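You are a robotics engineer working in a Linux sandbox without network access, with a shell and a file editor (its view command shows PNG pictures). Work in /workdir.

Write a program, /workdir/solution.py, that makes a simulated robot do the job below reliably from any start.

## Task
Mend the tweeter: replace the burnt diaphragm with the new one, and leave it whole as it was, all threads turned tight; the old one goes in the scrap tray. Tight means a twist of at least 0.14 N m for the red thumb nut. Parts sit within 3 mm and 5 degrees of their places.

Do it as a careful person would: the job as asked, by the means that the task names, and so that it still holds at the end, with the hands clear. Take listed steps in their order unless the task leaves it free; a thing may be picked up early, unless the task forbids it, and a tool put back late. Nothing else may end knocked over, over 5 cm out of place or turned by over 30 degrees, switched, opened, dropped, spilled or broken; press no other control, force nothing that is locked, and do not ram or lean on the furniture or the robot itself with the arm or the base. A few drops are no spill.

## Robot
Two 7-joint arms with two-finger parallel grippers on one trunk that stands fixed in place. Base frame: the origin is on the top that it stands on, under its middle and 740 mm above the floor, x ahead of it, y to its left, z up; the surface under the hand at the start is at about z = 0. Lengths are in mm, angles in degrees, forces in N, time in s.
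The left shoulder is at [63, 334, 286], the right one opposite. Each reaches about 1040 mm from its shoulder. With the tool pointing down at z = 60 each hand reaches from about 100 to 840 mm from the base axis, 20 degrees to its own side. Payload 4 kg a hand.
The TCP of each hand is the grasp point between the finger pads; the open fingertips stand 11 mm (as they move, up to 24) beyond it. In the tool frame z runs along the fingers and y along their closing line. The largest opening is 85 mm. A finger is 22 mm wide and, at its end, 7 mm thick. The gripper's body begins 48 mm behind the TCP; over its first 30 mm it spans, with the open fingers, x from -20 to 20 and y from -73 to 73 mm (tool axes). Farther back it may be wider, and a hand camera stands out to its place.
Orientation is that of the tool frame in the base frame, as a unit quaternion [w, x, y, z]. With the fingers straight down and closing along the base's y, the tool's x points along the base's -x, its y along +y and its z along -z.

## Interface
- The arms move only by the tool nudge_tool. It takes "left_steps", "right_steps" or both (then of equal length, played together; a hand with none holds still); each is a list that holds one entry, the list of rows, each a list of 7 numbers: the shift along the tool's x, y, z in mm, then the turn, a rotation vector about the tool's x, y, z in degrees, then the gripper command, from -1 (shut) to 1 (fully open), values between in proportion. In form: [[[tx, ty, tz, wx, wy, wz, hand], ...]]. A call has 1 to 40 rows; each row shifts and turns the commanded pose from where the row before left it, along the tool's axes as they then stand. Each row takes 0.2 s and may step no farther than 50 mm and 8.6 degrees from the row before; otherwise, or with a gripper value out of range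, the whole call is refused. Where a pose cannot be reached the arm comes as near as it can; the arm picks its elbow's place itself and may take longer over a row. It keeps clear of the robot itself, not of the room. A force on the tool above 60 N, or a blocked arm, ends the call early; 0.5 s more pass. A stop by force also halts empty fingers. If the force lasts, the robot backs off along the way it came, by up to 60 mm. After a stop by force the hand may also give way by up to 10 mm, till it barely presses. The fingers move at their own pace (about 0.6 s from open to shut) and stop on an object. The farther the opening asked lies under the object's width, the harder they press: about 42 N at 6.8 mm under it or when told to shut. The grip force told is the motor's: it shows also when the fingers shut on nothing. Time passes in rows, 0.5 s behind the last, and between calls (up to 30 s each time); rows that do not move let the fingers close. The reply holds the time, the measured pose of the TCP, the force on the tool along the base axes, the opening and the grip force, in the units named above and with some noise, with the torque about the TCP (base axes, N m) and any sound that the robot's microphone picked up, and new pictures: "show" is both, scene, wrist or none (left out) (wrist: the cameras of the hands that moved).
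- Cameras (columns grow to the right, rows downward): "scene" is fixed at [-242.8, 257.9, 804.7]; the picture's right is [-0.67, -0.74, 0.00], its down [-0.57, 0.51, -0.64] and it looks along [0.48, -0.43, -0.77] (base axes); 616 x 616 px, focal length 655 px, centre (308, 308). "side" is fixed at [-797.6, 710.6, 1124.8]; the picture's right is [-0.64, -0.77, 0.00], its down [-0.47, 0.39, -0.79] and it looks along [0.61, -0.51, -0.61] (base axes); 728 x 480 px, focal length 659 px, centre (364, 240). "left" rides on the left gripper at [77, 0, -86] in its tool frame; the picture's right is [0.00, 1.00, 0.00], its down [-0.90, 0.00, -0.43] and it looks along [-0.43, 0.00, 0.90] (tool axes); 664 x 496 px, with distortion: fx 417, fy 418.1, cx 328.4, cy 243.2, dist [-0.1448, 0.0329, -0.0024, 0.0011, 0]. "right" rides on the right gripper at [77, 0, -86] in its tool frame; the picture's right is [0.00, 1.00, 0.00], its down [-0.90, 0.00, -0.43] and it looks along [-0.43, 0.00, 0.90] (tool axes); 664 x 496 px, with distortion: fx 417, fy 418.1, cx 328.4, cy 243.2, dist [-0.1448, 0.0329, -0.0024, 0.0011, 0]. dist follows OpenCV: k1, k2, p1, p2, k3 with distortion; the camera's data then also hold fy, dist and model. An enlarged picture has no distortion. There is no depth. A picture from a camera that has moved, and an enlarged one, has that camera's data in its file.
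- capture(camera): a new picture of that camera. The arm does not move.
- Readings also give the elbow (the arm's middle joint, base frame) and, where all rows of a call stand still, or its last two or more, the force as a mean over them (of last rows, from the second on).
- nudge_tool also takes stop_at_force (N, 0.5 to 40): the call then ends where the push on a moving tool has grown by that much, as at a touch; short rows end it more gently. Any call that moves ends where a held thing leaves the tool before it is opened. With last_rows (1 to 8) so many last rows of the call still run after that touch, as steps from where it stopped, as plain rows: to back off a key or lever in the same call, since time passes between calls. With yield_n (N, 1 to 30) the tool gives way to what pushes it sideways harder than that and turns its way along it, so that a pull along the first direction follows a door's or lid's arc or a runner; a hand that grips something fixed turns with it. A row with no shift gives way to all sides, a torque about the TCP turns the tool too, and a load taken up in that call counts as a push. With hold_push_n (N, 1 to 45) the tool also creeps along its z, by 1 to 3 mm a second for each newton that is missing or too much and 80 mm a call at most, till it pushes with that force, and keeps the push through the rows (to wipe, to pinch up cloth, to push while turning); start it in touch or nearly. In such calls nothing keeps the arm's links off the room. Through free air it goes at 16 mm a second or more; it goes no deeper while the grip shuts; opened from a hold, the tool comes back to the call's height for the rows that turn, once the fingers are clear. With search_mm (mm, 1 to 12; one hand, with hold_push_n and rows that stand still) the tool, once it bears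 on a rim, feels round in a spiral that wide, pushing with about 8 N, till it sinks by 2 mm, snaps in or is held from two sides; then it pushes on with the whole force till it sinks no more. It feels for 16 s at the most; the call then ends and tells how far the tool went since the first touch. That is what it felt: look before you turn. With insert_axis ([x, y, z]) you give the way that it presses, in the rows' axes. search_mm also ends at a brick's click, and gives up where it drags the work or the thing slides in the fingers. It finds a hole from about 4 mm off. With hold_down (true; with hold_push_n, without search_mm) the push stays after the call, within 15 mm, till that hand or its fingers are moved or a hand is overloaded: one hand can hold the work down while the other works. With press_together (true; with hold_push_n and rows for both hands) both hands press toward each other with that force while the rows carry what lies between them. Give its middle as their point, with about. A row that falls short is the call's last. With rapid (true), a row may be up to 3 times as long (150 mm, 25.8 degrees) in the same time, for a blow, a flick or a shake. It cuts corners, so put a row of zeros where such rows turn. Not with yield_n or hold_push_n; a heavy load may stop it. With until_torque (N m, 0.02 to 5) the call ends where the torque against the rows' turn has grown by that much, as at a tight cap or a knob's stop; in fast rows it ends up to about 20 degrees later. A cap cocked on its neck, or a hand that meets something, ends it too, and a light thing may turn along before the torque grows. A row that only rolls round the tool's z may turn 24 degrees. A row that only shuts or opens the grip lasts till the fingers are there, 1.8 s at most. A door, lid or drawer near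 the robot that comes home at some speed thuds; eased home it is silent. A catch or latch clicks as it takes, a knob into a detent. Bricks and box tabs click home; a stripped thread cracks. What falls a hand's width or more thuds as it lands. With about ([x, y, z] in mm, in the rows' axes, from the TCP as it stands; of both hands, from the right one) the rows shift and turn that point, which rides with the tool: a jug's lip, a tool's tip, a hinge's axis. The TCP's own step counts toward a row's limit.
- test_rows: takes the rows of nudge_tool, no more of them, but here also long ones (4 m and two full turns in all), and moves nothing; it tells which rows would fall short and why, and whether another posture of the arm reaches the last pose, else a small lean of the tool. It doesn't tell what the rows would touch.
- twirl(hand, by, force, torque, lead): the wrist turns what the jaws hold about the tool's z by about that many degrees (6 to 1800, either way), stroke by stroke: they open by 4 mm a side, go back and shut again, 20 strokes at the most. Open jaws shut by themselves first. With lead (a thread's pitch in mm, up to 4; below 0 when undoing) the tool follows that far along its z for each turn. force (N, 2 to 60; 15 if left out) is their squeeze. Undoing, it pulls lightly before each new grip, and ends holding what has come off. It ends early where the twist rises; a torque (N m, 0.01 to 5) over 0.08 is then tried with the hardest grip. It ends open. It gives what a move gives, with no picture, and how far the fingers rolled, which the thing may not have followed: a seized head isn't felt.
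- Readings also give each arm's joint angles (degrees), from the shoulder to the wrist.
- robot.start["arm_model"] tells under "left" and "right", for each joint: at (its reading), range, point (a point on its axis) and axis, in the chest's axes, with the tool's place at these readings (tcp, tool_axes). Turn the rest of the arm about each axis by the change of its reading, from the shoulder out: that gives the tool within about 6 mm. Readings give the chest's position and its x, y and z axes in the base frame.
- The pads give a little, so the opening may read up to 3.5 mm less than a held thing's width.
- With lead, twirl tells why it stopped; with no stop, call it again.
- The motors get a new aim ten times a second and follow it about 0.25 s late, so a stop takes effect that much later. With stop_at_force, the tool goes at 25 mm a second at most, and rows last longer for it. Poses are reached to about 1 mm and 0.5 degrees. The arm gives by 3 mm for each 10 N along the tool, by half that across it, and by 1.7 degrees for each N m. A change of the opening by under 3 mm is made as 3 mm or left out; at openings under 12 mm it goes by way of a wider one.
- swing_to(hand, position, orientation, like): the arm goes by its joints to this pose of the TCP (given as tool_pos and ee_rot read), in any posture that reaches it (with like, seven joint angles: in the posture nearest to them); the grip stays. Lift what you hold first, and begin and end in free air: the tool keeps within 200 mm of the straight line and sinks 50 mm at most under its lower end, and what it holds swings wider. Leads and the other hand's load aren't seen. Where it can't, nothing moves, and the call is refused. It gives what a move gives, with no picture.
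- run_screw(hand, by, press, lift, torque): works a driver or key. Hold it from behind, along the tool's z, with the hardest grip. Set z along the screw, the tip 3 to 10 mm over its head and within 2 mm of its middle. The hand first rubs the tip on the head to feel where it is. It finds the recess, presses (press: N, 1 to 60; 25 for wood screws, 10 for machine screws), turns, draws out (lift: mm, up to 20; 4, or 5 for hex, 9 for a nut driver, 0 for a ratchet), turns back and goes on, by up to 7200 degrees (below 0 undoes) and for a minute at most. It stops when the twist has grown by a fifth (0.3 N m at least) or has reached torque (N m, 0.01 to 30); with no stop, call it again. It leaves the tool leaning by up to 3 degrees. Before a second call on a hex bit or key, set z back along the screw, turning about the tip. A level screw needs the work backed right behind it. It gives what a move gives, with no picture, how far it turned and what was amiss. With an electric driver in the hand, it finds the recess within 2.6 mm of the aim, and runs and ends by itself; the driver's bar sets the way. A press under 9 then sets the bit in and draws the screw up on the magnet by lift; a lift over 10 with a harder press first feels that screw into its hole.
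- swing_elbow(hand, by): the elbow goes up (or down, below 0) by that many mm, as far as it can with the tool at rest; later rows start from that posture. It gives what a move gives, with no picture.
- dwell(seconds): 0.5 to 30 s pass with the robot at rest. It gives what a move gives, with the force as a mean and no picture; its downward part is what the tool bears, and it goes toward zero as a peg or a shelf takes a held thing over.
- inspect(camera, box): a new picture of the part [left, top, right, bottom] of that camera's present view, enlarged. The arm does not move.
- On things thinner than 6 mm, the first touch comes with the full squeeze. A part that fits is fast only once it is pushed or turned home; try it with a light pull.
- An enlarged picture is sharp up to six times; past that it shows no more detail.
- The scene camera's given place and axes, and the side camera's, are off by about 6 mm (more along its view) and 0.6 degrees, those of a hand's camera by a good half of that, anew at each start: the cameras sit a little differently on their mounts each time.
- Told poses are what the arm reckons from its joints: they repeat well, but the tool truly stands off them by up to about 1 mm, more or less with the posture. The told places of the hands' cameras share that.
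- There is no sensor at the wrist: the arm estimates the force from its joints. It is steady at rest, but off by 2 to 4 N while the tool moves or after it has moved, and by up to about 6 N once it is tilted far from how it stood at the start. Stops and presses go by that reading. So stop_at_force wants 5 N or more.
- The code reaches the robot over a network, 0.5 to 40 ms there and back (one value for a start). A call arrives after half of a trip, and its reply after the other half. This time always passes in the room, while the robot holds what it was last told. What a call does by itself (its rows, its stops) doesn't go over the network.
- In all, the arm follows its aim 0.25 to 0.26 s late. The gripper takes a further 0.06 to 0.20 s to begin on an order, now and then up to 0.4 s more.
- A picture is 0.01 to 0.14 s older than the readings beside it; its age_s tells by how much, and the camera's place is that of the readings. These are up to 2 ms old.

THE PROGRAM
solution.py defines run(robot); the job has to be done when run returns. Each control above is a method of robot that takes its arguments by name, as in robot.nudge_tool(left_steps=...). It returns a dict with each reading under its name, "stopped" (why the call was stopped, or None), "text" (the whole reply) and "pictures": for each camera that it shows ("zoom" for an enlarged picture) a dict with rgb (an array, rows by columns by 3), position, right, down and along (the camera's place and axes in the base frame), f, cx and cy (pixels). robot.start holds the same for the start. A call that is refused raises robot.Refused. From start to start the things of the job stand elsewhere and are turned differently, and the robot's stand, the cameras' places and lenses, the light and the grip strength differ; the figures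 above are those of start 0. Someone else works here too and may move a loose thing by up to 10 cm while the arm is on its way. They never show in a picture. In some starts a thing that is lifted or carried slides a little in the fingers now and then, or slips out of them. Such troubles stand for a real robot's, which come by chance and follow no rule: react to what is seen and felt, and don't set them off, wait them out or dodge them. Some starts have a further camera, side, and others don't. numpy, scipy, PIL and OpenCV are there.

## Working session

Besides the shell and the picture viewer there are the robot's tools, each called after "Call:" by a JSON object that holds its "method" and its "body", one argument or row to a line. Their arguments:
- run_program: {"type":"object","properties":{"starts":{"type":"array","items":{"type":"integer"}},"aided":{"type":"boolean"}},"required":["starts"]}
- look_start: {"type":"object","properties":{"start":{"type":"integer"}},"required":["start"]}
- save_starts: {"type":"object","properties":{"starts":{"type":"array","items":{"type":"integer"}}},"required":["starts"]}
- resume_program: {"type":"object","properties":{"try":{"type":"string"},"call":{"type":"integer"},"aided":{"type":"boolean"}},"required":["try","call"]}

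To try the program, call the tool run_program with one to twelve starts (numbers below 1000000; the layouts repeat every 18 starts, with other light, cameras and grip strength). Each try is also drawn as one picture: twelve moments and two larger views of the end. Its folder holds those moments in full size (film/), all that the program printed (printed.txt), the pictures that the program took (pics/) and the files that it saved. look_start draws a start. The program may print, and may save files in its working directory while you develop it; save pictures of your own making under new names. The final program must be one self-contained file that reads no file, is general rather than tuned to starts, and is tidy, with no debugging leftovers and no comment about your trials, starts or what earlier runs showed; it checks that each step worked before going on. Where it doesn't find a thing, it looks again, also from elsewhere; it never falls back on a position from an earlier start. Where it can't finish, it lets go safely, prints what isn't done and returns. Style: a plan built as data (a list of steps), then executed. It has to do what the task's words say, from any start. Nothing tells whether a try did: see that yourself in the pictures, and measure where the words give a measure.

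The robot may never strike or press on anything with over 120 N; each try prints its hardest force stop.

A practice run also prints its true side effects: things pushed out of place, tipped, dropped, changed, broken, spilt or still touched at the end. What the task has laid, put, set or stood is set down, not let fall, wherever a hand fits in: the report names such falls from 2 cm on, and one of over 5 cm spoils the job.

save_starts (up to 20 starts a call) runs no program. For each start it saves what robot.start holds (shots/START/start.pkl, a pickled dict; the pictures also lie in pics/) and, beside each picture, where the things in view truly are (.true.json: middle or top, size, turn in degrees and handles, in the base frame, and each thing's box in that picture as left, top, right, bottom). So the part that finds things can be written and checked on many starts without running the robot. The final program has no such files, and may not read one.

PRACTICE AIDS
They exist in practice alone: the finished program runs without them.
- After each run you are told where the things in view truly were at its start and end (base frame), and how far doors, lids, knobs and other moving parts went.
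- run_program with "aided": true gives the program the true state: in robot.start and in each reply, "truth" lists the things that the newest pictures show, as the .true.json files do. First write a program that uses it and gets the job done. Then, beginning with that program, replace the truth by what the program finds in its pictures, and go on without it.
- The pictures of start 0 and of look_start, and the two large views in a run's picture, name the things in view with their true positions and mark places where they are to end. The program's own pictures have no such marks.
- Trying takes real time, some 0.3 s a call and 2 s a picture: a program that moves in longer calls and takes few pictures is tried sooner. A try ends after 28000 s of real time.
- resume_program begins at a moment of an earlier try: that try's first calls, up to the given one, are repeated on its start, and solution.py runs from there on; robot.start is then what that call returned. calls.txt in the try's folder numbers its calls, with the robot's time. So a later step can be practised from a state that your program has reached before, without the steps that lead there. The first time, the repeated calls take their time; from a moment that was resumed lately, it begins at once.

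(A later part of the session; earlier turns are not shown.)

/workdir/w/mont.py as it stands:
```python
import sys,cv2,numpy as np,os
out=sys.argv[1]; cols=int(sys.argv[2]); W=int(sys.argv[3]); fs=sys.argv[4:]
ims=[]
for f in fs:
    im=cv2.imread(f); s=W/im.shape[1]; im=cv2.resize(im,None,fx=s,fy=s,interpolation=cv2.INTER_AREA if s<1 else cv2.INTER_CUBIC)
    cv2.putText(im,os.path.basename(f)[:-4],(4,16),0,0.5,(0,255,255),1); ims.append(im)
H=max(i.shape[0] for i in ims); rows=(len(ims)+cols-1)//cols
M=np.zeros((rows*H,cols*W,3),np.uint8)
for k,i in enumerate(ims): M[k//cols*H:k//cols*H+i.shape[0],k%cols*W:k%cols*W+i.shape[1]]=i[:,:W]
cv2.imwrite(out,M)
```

View /workdir/w/m2.png

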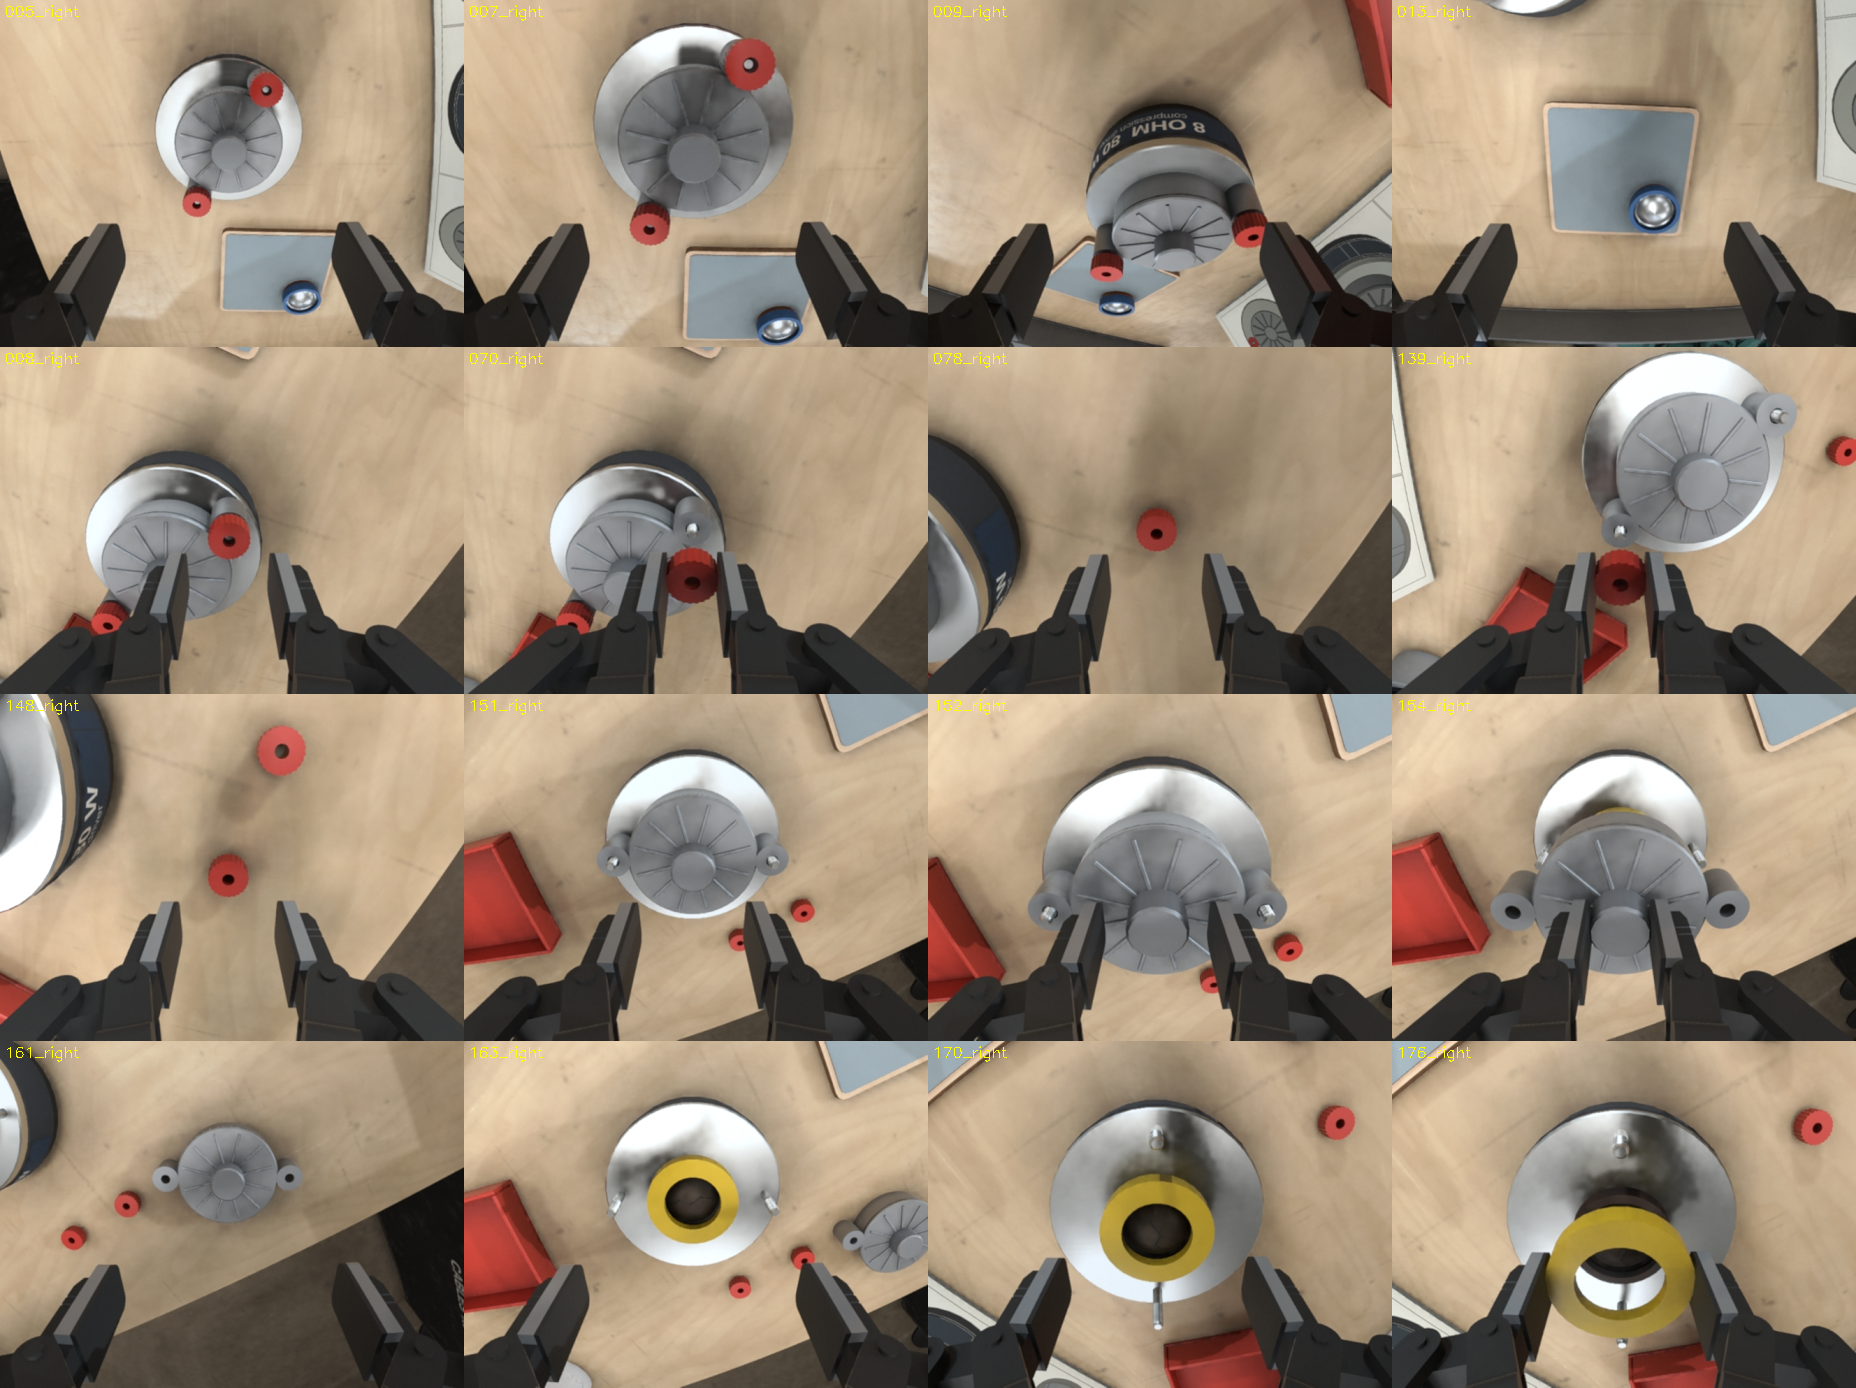

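View /workdir/w/m1.png

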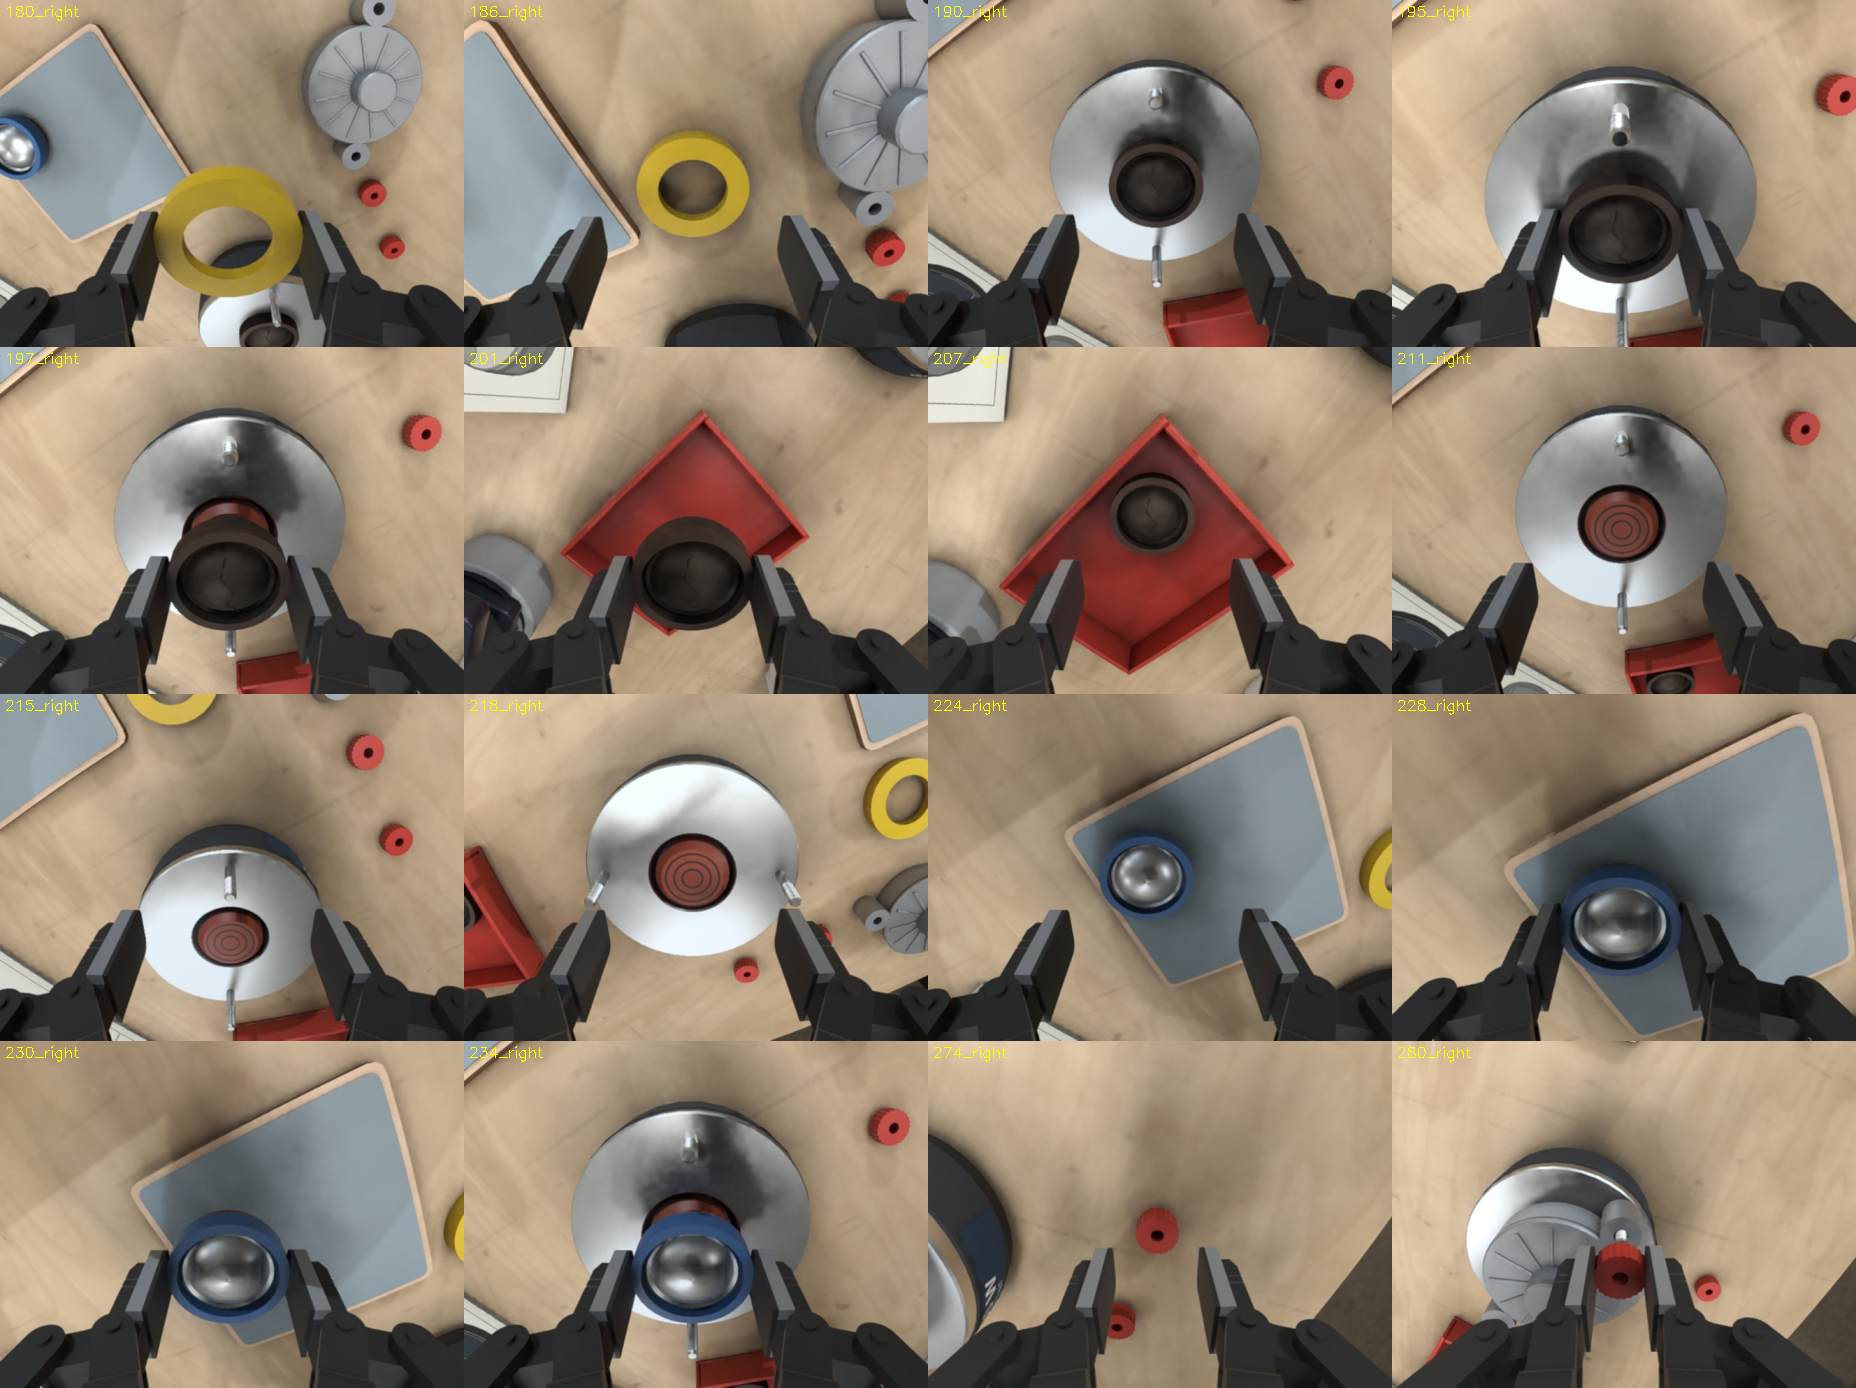

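```bash
cd /workdir; python3 w/mont.py w/m2.png 3 616 runs/007_start1/pics/{171,177,225,235}_zoom.png runs/008_start1/pics/{275,281}_zoom.png; cat runs/007_start1/pics/171_zoom.json; cat runs/007_start1/pics/170_right.json; python3 -c "
import cv2;print(cv2.imread('runs/007_start1/pics/171_zoom.png').shape)"
```

```text
{"position": [438.3, -206.5, 206.6], "right": [-0.5036, -0.8639, 0.0037], "down": [-0.7807, 0.4568, 0.4264], "along": [-0.3701, 0.2118, -0.9046], "f": 580.1, "cx": 334.7, "cy": 209.6, "age_s": 0.034}{"position": [438.3, -206.5, 206.5], "right": [-0.5037, -0.8638, 0.0038], "down": [-0.7805, 0.4569, 0.4265], "along": [-0.3702, 0.2119, -0.9045], "f": 417.0, "cx": 328.4, "cy": 243.2, "fy": 418.1, "dist": [-0.1448, 0.0329, -0.0024, 0.0011, 0], "model": "radial", "age_s": 0.047}(498, 664, 3)
```

View /workdir/w/m2.png

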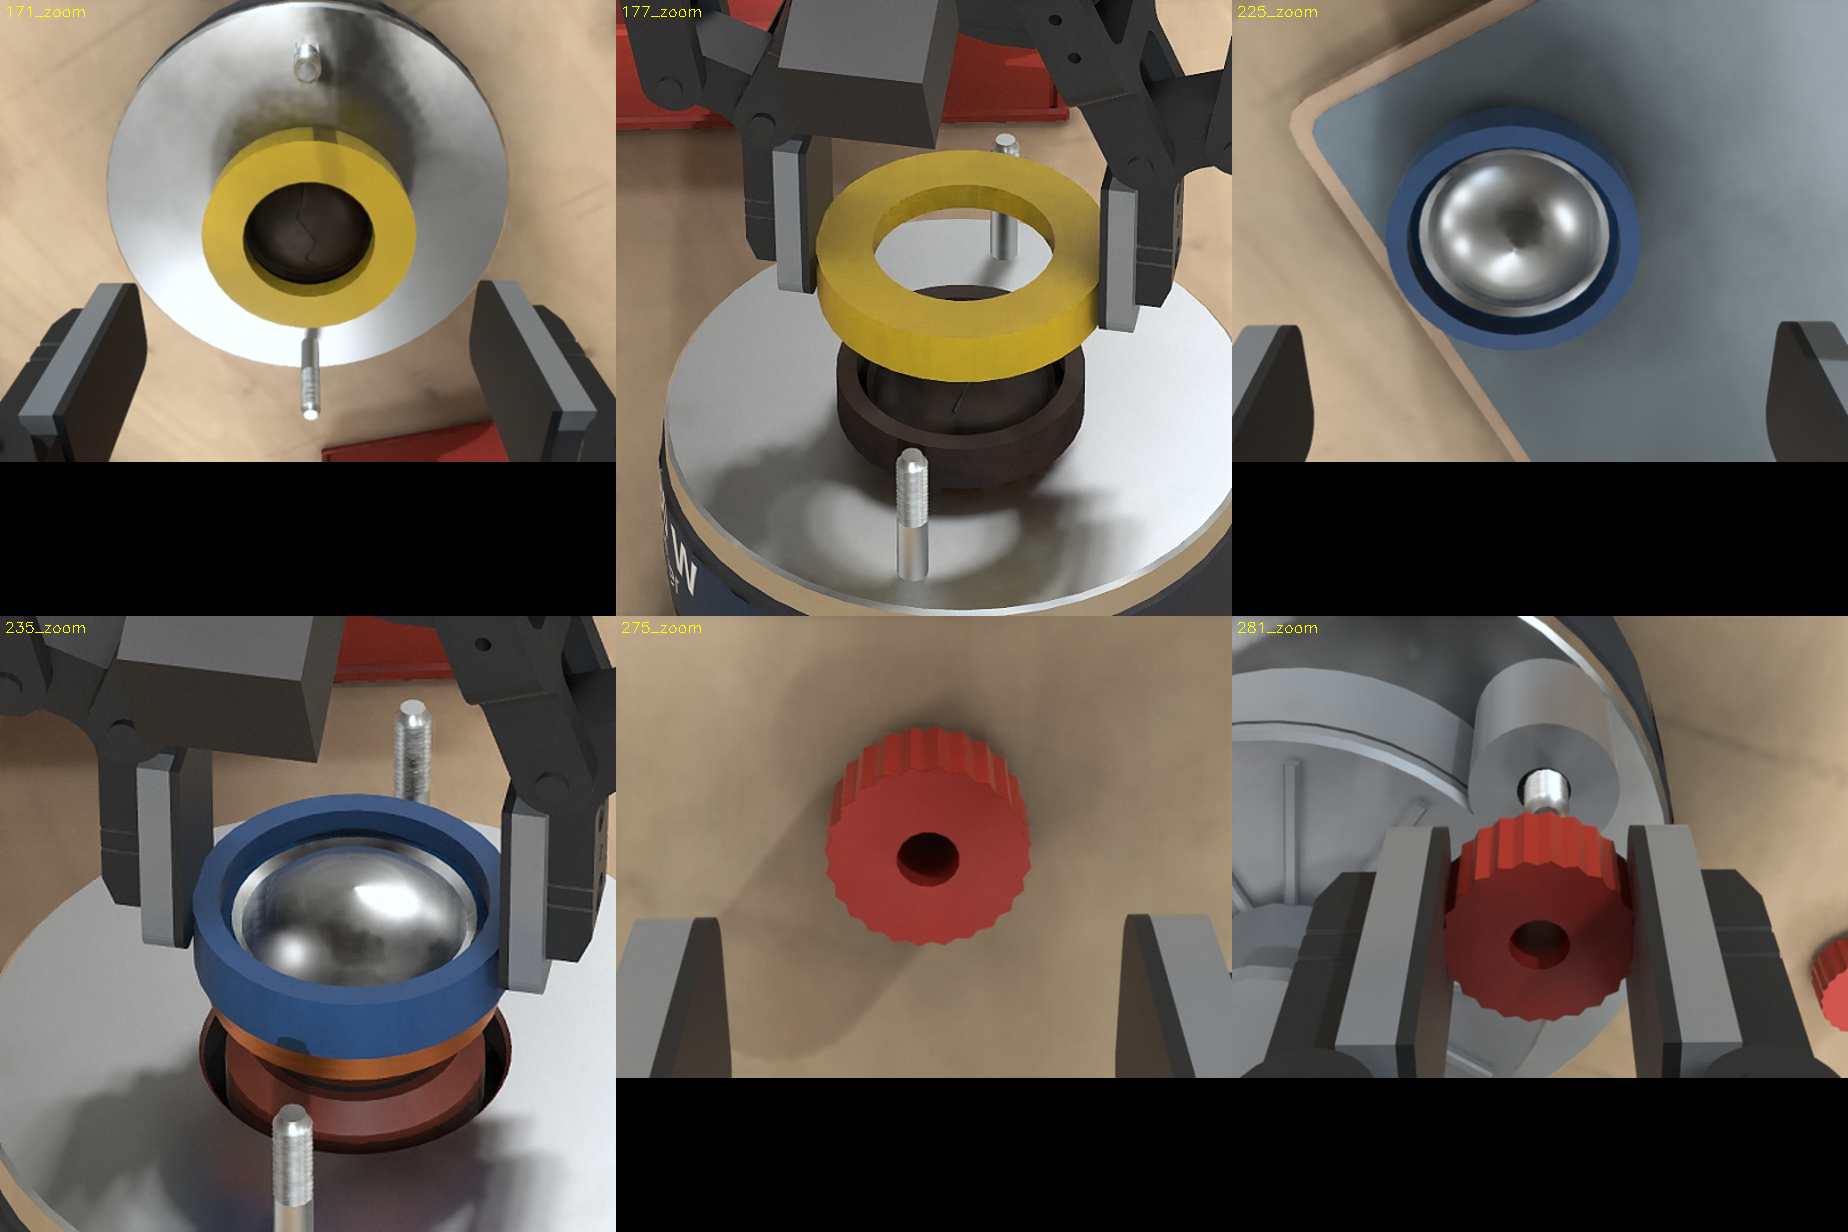

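```bash
cd /workdir; python3 - <<'E'
import pickle,json,numpy as np
for s in range(18):
    d=pickle.load(open(f'shots/{s}/start.pkl','rb'))
    T=json.load(open(f'shots/{s}/pics/000_scene.true.json'))['things']
    g=lambda n:[t for t in T if n in t['name']]
    m=g('magnet')[0]; lf=g('leaflet')[0]
    print(s,np.round(d['left_tool_pos']).astype(int),np.round(d['right_tool_pos']).astype(int),'mag',m['centre'][:2],m['foot_top_z'][0],'leaf',lf['centre'][:2],lf['yaw'],'cam',np.round(d['pictures']['scene']['position']).astype(int))
print(d.keys()); print(d['arm_model']['left']['range'],d['arm_model']['right']['range'],d['arm_model']['left'].keys()); print({k:(v if k!='rgb' else v.shape) for k,v in d['pictures']['left'].items()})
E
w/lg runs/008_start1/printed.txt 170 | grep -v '^   T' | sed -n 1,45p
```

```text
0 [460  12 379] [ 432 -330  287] mag [172.0, -103.0] 0.0 leaf [476.0, -6.0] -78.0 cam [-243  258  805]
1 [460  -4 363] [ 409 -440  286] mag [371.0, -168.0] 0.0 leaf [355.0, 141.0] 15.0 cam [ 988 -381  633]
2 [458  43 380] [ 465 -281  332] mag [396.0, -60.0] 0.0 leaf [449.0, 158.0] -4.0 cam [ 806 -641  659]
3 [543  13 308] [ 458 -429  318] mag [409.0, -186.0] 0.0 leaf [338.0, 135.0] 1.0 cam [1067 -648  942]
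4 [458  47 370] [ 472 -418  313] mag [212.0, -113.0] 0.0 leaf [523.0, -132.0] -90.0 cam [-101  339  863]
5 [447 110 276] [ 499 -335  275] mag [457.0, -64.0] 0.0 leaf [367.0, 190.0] -7.0 cam [-200 -247  758]
6 [436 146 301] [ 459 -291  270] mag [190.0, -61.0] 0.0 leaf [533.0, -18.0] -80.0 cam [-72 387 832]
7 [542 -38 283] [ 436 -450  355] mag [173.0, -149.0] 0.0 leaf [557.0, -77.0] -102.0 cam [ 279 -683  849]
8 [535  91 314] [ 407 -361  328] mag [170.0, -95.0] 0.0 leaf [522.0, -27.0] -85.0 cam [-184  318  793]
9 [495 298 299] [ 424 -177  304] mag [197.0, -17.0] 0.0 leaf [536.0, 32.0] -102.0 cam [-46 511 842]
10 [538  80 317] [ 457 -356  300] mag [213.0, -110.0] 0.0 leaf [560.0, -73.0] -104.0 cam [ 53 354 849]
11 [452  82 285] [ 370 -274  346] mag [429.0, -95.0] 0.0 leaf [451.0, 162.0] -18.0 cam [1001 -896  716]
12 [460  15 374] [ 451 -436  273] mag [234.0, -159.0] 0.0 leaf [507.0, -35.0] -83.0 cam [-199  277  852]
13 [441 131 340] [ 460 -290  314] mag [479.0, -47.0] 0.0 leaf [411.0, 202.0] 16.0 cam [1231 -388 1006]
14 [491 232 316] [ 436 -144  322] mag [177.0, -23.0] 0.0 leaf [520.0, -73.0] -80.0 cam [-355  395  674]
15 [368  78 374] [ 470 -274  351] mag [418.0, -41.0] 0.0 leaf [404.0, 166.0] 0.0 cam [-281 -299  628]
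16 [428 168 368] [ 428 -168  297] mag [205.0, -34.0] 0.0 leaf [533.0, -101.0] -73.0 cam [ 155 -732  652]
17 [455 -69 380] [ 379 -475  336] mag [423.0, -221.0] 0.0 leaf [459.0, 172.0] 14.0 cam [ 976 -492  751]
dict_keys(['stopped', 'text', 'time', 'left_tool_pos', 'left_ee_rot', 'left_wrist_force', 'left_wrist_torque', 'left_finger_gap', 'left_grip_force', 'left_joint angles', 'left_elbow', 'right_tool_pos', 'right_ee_rot', 'right_wrist_force', 'right_wrist_torque', 'right_finger_gap', 'right_grip_force', 'right_joint angles', 'right_elbow', 'chest position', 'chest axes', 'pictures', 'arm_model'])
[[-175.0, 175.0], [-126.0, 126.0], [-175.0, 175.0], [2.0, 145.0], [-175.0, 175.0], [-117.0, 117.0], [-175.0, 175.0]] [[-175.0, 175.0], [-126.0, 126.0], [-175.0, 175.0], [2.0, 145.0], [-175.0, 175.0], [-117.0, 117.0], [-175.0, 175.0]] dict_keys(['at', 'range', 'point', 'axis', 'slides', 'tcp', 'tool_axes'])
{'position': array([377.4, -68.5, 466.2]), 'right': array([ 7.0e-04,  1.0e+00, -1.2e-03]), 'down': array([0.9019, 0.    , 0.4319]), 'along': array([ 0.4319, -0.0013, -0.9019]), 'f': 417.0, 'cx': 328.4, 'cy': 243.2, 'fy': 418.1, 'dist': array([-0.1448,  0.0329, -0.0024,  0.0011,  0.    ]), 'model': 'radial', 'age_s': 0.029, 'rgb': (496, 664, 3)}
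go [ 372.  -167.7   76. ]{'stop_at_force': 6} -> [371.4, -167.7, 81.0] az -30.1 F [0.7, 0.3, 0.5] Tz 0.01 gap 49.6 18.0 q 27 -34 t 310.1 STOP13
jaws 66 -> [371.2, -166.8, 81.0] az -30.1 F [-0.2, 0.4, 0.2] Tz -0.01 gap 65.9 0.1 q 27 -34 t 311.2 
go [ 371.9 -167.7  121. ] -> [370.9, -167.5, 121.3] az -30.3 F [-0.4, -0.3, -0.6] Tz -0.12 gap 65.9 0.0 q 31 -38 t 311.9 
go [ 371.3 -167.7  135. ] -> [370.3, -167.5, 135.4] az -30.3 F [-0.1, -0.8, -0.2] Tz -0.12 gap 72.0 0.0 q 32 -40 t 313.1 
go [ 520. -215.  135.] -> [518.6, -215.1, 134.3] az -30.2 F [0.1, -0.2, -0.5] Tz -0.14 gap 72.0 0.0 q 29 -26 t 314.4 
go [ 520.  -215.    21.5] -> [519.4, -215, 21.4] az -30.2 F [0.3, 0.7, -0.2] Tz 0.23 gap 72.0 0.0 q 24 -20 t 315.6 
jaws 52 -> [519.2, -215, 21.5] az -30.2 F [0.3, 1, 0.6] Tz 0.13 gap 57.9 20.0 q 24 -20 t 316.5 
go [ 520. -215.  135.] -> [518.6, -214.9, 135.5] az -30.2 F [0.2, 0.7, 0.0] Tz -0.17 gap 57.9 19.3 q 29 -26 t 317.6 
go [ 371.3 -167.7  135. ] -> [369.9, -167.6, 135.3] az -30.2 F [1.2, 0.6, -0.5] Tz -0.11 gap 57.9 19.5 q 32 -40 t 319.1 
go [ 371.3 -167.7   97. ] -> [370.2, -167.4, 96.4] az -30.2 F [-0.4, -0.4, 0.1] Tz 0.22 gap 57.9 19.2 q 28 -36 t 319.8 
go [ 371.3 -167.7   78. ]{'stop_at_force': 6} -> [370.7, -166.9, 83.2] az -30.3 F [0.1, 0.1, 0.1] Tz 0.03 gap 57.9 19.6 q 27 -34 t 322.3 STOP10
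jaws 72 -> [370.7, -167, 83.2] az -30.3 F [0.1, 0, -0.2] Tz 0.03 gap 72.3 0.1 q 27 -34 t 323.4 
go [ 371.3 -167.7  123.2] -> [370.2, -167, 124.0] az -30.2 F [-0.3, -0.3, -0.7] Tz -0.07 gap 72.3 0.0 q 31 -39 t 324.1 
go [ 371.3 -167.7  160. ] -> [370.2, -167.6, 159.7] az -30.2 F [0.7, -0.1, -0.8] Tz -0.24 gap 45.1 0.1 q 33 -43 t 325.4 
go [ 511.5 -317.3  160. ] -> [510.3, -317.2, 159.7] az 60.1 F [-0.3, 0.7, 0.6] Tz 0.09 gap 45.1 0.0 q 12 65 t 328.3 
go [ 511.5 -317.3  100. ] -> [510.9, -317.2, 100.0] az 60.0 F [0.5, 0.4, 1.2] Tz 0.03 gap 45.1 0.0 q 11 66 t 329.2 
go [ 511.5 -317.3   51. ] -> [510.7, -316.9, 50.8] az 60.0 F [-1.2, 0.6, -0.4] Tz 0.04 gap 45.1 0.1 q 9 67 t 330.1 
jaws 15 -> [510.6, -316.9, 51.0] az 60.0 F [-1.1, 0.3, 0.4] Tz -0.01 gap 25.6 35.4 q 9 67 t 331.2 
go [ 511.5 -317.3  150. ] -> [510.1, -317, 149.9] az 60.0 F [-0.4, -0.5, -2.3] Tz -0.12 gap 25.6 36.5 q 12 65 t 332.3 
go [ 371.3 -167.7  150. ] -> [369.5, -166.8, 150.7] az 60.0 F [-0.8, 2, -2.1] Tz 0.0 gap 25.6 36.0 q 8 36 t 334.1 
go [ 371.3 -167.7  141. ] -> [370.2, -167, 141.3] az 60.0 F [-0.6, 0.9, -2.5] Tz 0.02 gap 25.6 35.8 q 8 37 t 334.8 
go [ 371.3 -167.7  103. ]{'stop_at_force': 8} -> [371, -167.3, 106.9] az 60.0 F [-0.1, 0, -2.2] Tz 0.04 gap 25.6 35.8 q 9 39 t 338.2 STOP13
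jaws 45 -> [371.1, -167.3, 107.0] az 60.0 F [0, -0.1, -0.1] Tz -0.03 gap 44.8 0.0 q 9 39 t 339.2 
go [ 371.3 -167.7  146.9] -> [369.7, -167.6, 146.8] az 60.0 F [-0.4, 1, 0.5] Tz -0.16 gap 44.8 0.0 q 9 37 t 339.9 
go [ 421.  -297.3  150. ] -> [420.3, -297.7, 149.4] az 20.9 F [0.2, 1.1, -0.1] Tz 0.04 gap 36.0 0.0 q 21 26 t 341.4 
go [ 421.  -297.3   60. ] -> [419.7, -297, 59.2] az 21.1 F [0.5, 0.2, 0.5] Tz -0.03 gap 36.0 0.0 q 17 33 t 342.5 
go [ 421.  -297.3   26.5] -> [419.9, -297, 26.2] az 21.1 F [-0.1, -0.1, 0.3] Tz 0.08 gap 36.0 0.1 q 13 35 t 343.4 
jaws 12 -> [419.9, -297.1, 26.1] az 21.1 F [0, -0.1, 0.1] Tz 0.08 gap 21.6 32.6 q 13 35 t 344.3 
go [ 421.  -297.3  125. ] -> [419.7, -297.4, 124.9] az 21.1 F [0, 0.1, -0.8] Tz -0.14 gap 21.6 32.8 q 20 28 t 345.4 
go [ 413.5 -192.   125. ] -> [412.5, -191.6, 124.3] az 21.1 F [0.4, -0.5, 0.4] Tz 0.29 gap 21.6 32.3 q 20 12 t 346.6 
roll -150 -> [413.2, -192.3, 125.3] az 170.6 F [-0.4, -0.7, 0.6] Tz -0.03 gap 21.6 32.8 q -89 87 t 349.0 
go [ 413.5 -192.   116. ] -> [411.9, -191.5, 115.3] az 171.2 F [-0.9, -0.1, -0.1] Tz 0.06 gap 21.6 32.4 q -88 86 t 349.8 
go [ 413.5 -192.   106. ]{'stop_at_force': 5} -> [412.5, -191.3, 111.8] az 171.2 F [-1.1, -0.2, 0.5] Tz 0.07 gap 21.6 32.3 q -87 86 t 352.0 STOP9
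go [ 413.5 -192.   110.6] -> [412.5, -191.3, 111.8] az 171.2 F [-1.4, -0.6, 2.9] Tz 0.07 gap 21.6 32.6 q -87 86 t 352.7 
roll 300 -> [413.4, -192.6, 108.5] az -129.4 F [1.5, -3.5, -8.8] Tz 0.15 gap 22.1 31.9 q 86 -89 t 356.9 
go [ 413.5 -192.   114.6] -> [413.1, -191.7, 109.6] az -129.3 F [2.8, -0.9, -15.2] Tz 0.1 gap 22.1 32.5 q 86 -89 t 357.6 
pull 1.0999999999999943
go [ 413.5 -192.   110.6] -> [414, -192.2, 108.7] az -129.3 F [3.1, -3, -9.0] Tz 0.1 gap 22.1 32.8 q 86 -89 t 358.3 
jaws 30 -> [414.2, -192, 108.8] az -129.6 F [0.2, 1, -0.6] Tz -0.03 gap 30.1 0.0 q 86 -90 t 360.1 
roll -300 -> [413, -192.1, 110.4] az 171.3 F [-1.2, 0.6, -0.8] Tz -0.06 gap 30.1 0.1 q -77 93 t 364.4 
jaws 15 -> [413.2, -192.1, 110.6] az 170.8 F [1.9, -0.8, -0.3] Tz -0.06 gap 22.1 22.3 q -77 92 t 366.1 
roll 300 -> [413, -193.1, 109.6] az -129.3 F [0.6, -4.8, -0.4] Tz 0.14 gap 22.1 22.4 q 86 -89 t 370.3 
jaws 30 -> [413, -192.9, 109.6] az -129.6 F [0.3, 0, 0.1] Tz -0.06 gap 30.1 0.1 q 86 -90 t 372.1 
roll -300 -> [413.4, -191.4, 109.4] az 171.2 F [0.1, 0.4, -0.6] Tz 0.06 gap 30.1 0.0 q -78 92 t 376.7 
jaws 15 -> [412.3, -191.8, 109.4] az 171.2 F [0, 0.2, -0.9] Tz 0.13 gap 22.1 22.1 q -78 92 t 378.1 
```

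```bash
cd /workdir; python3 w/mont.py w/m0.png 3 620 shots/{0,1,5,7,8,14}/pics/000_side.png
```

```text
(no output)
```

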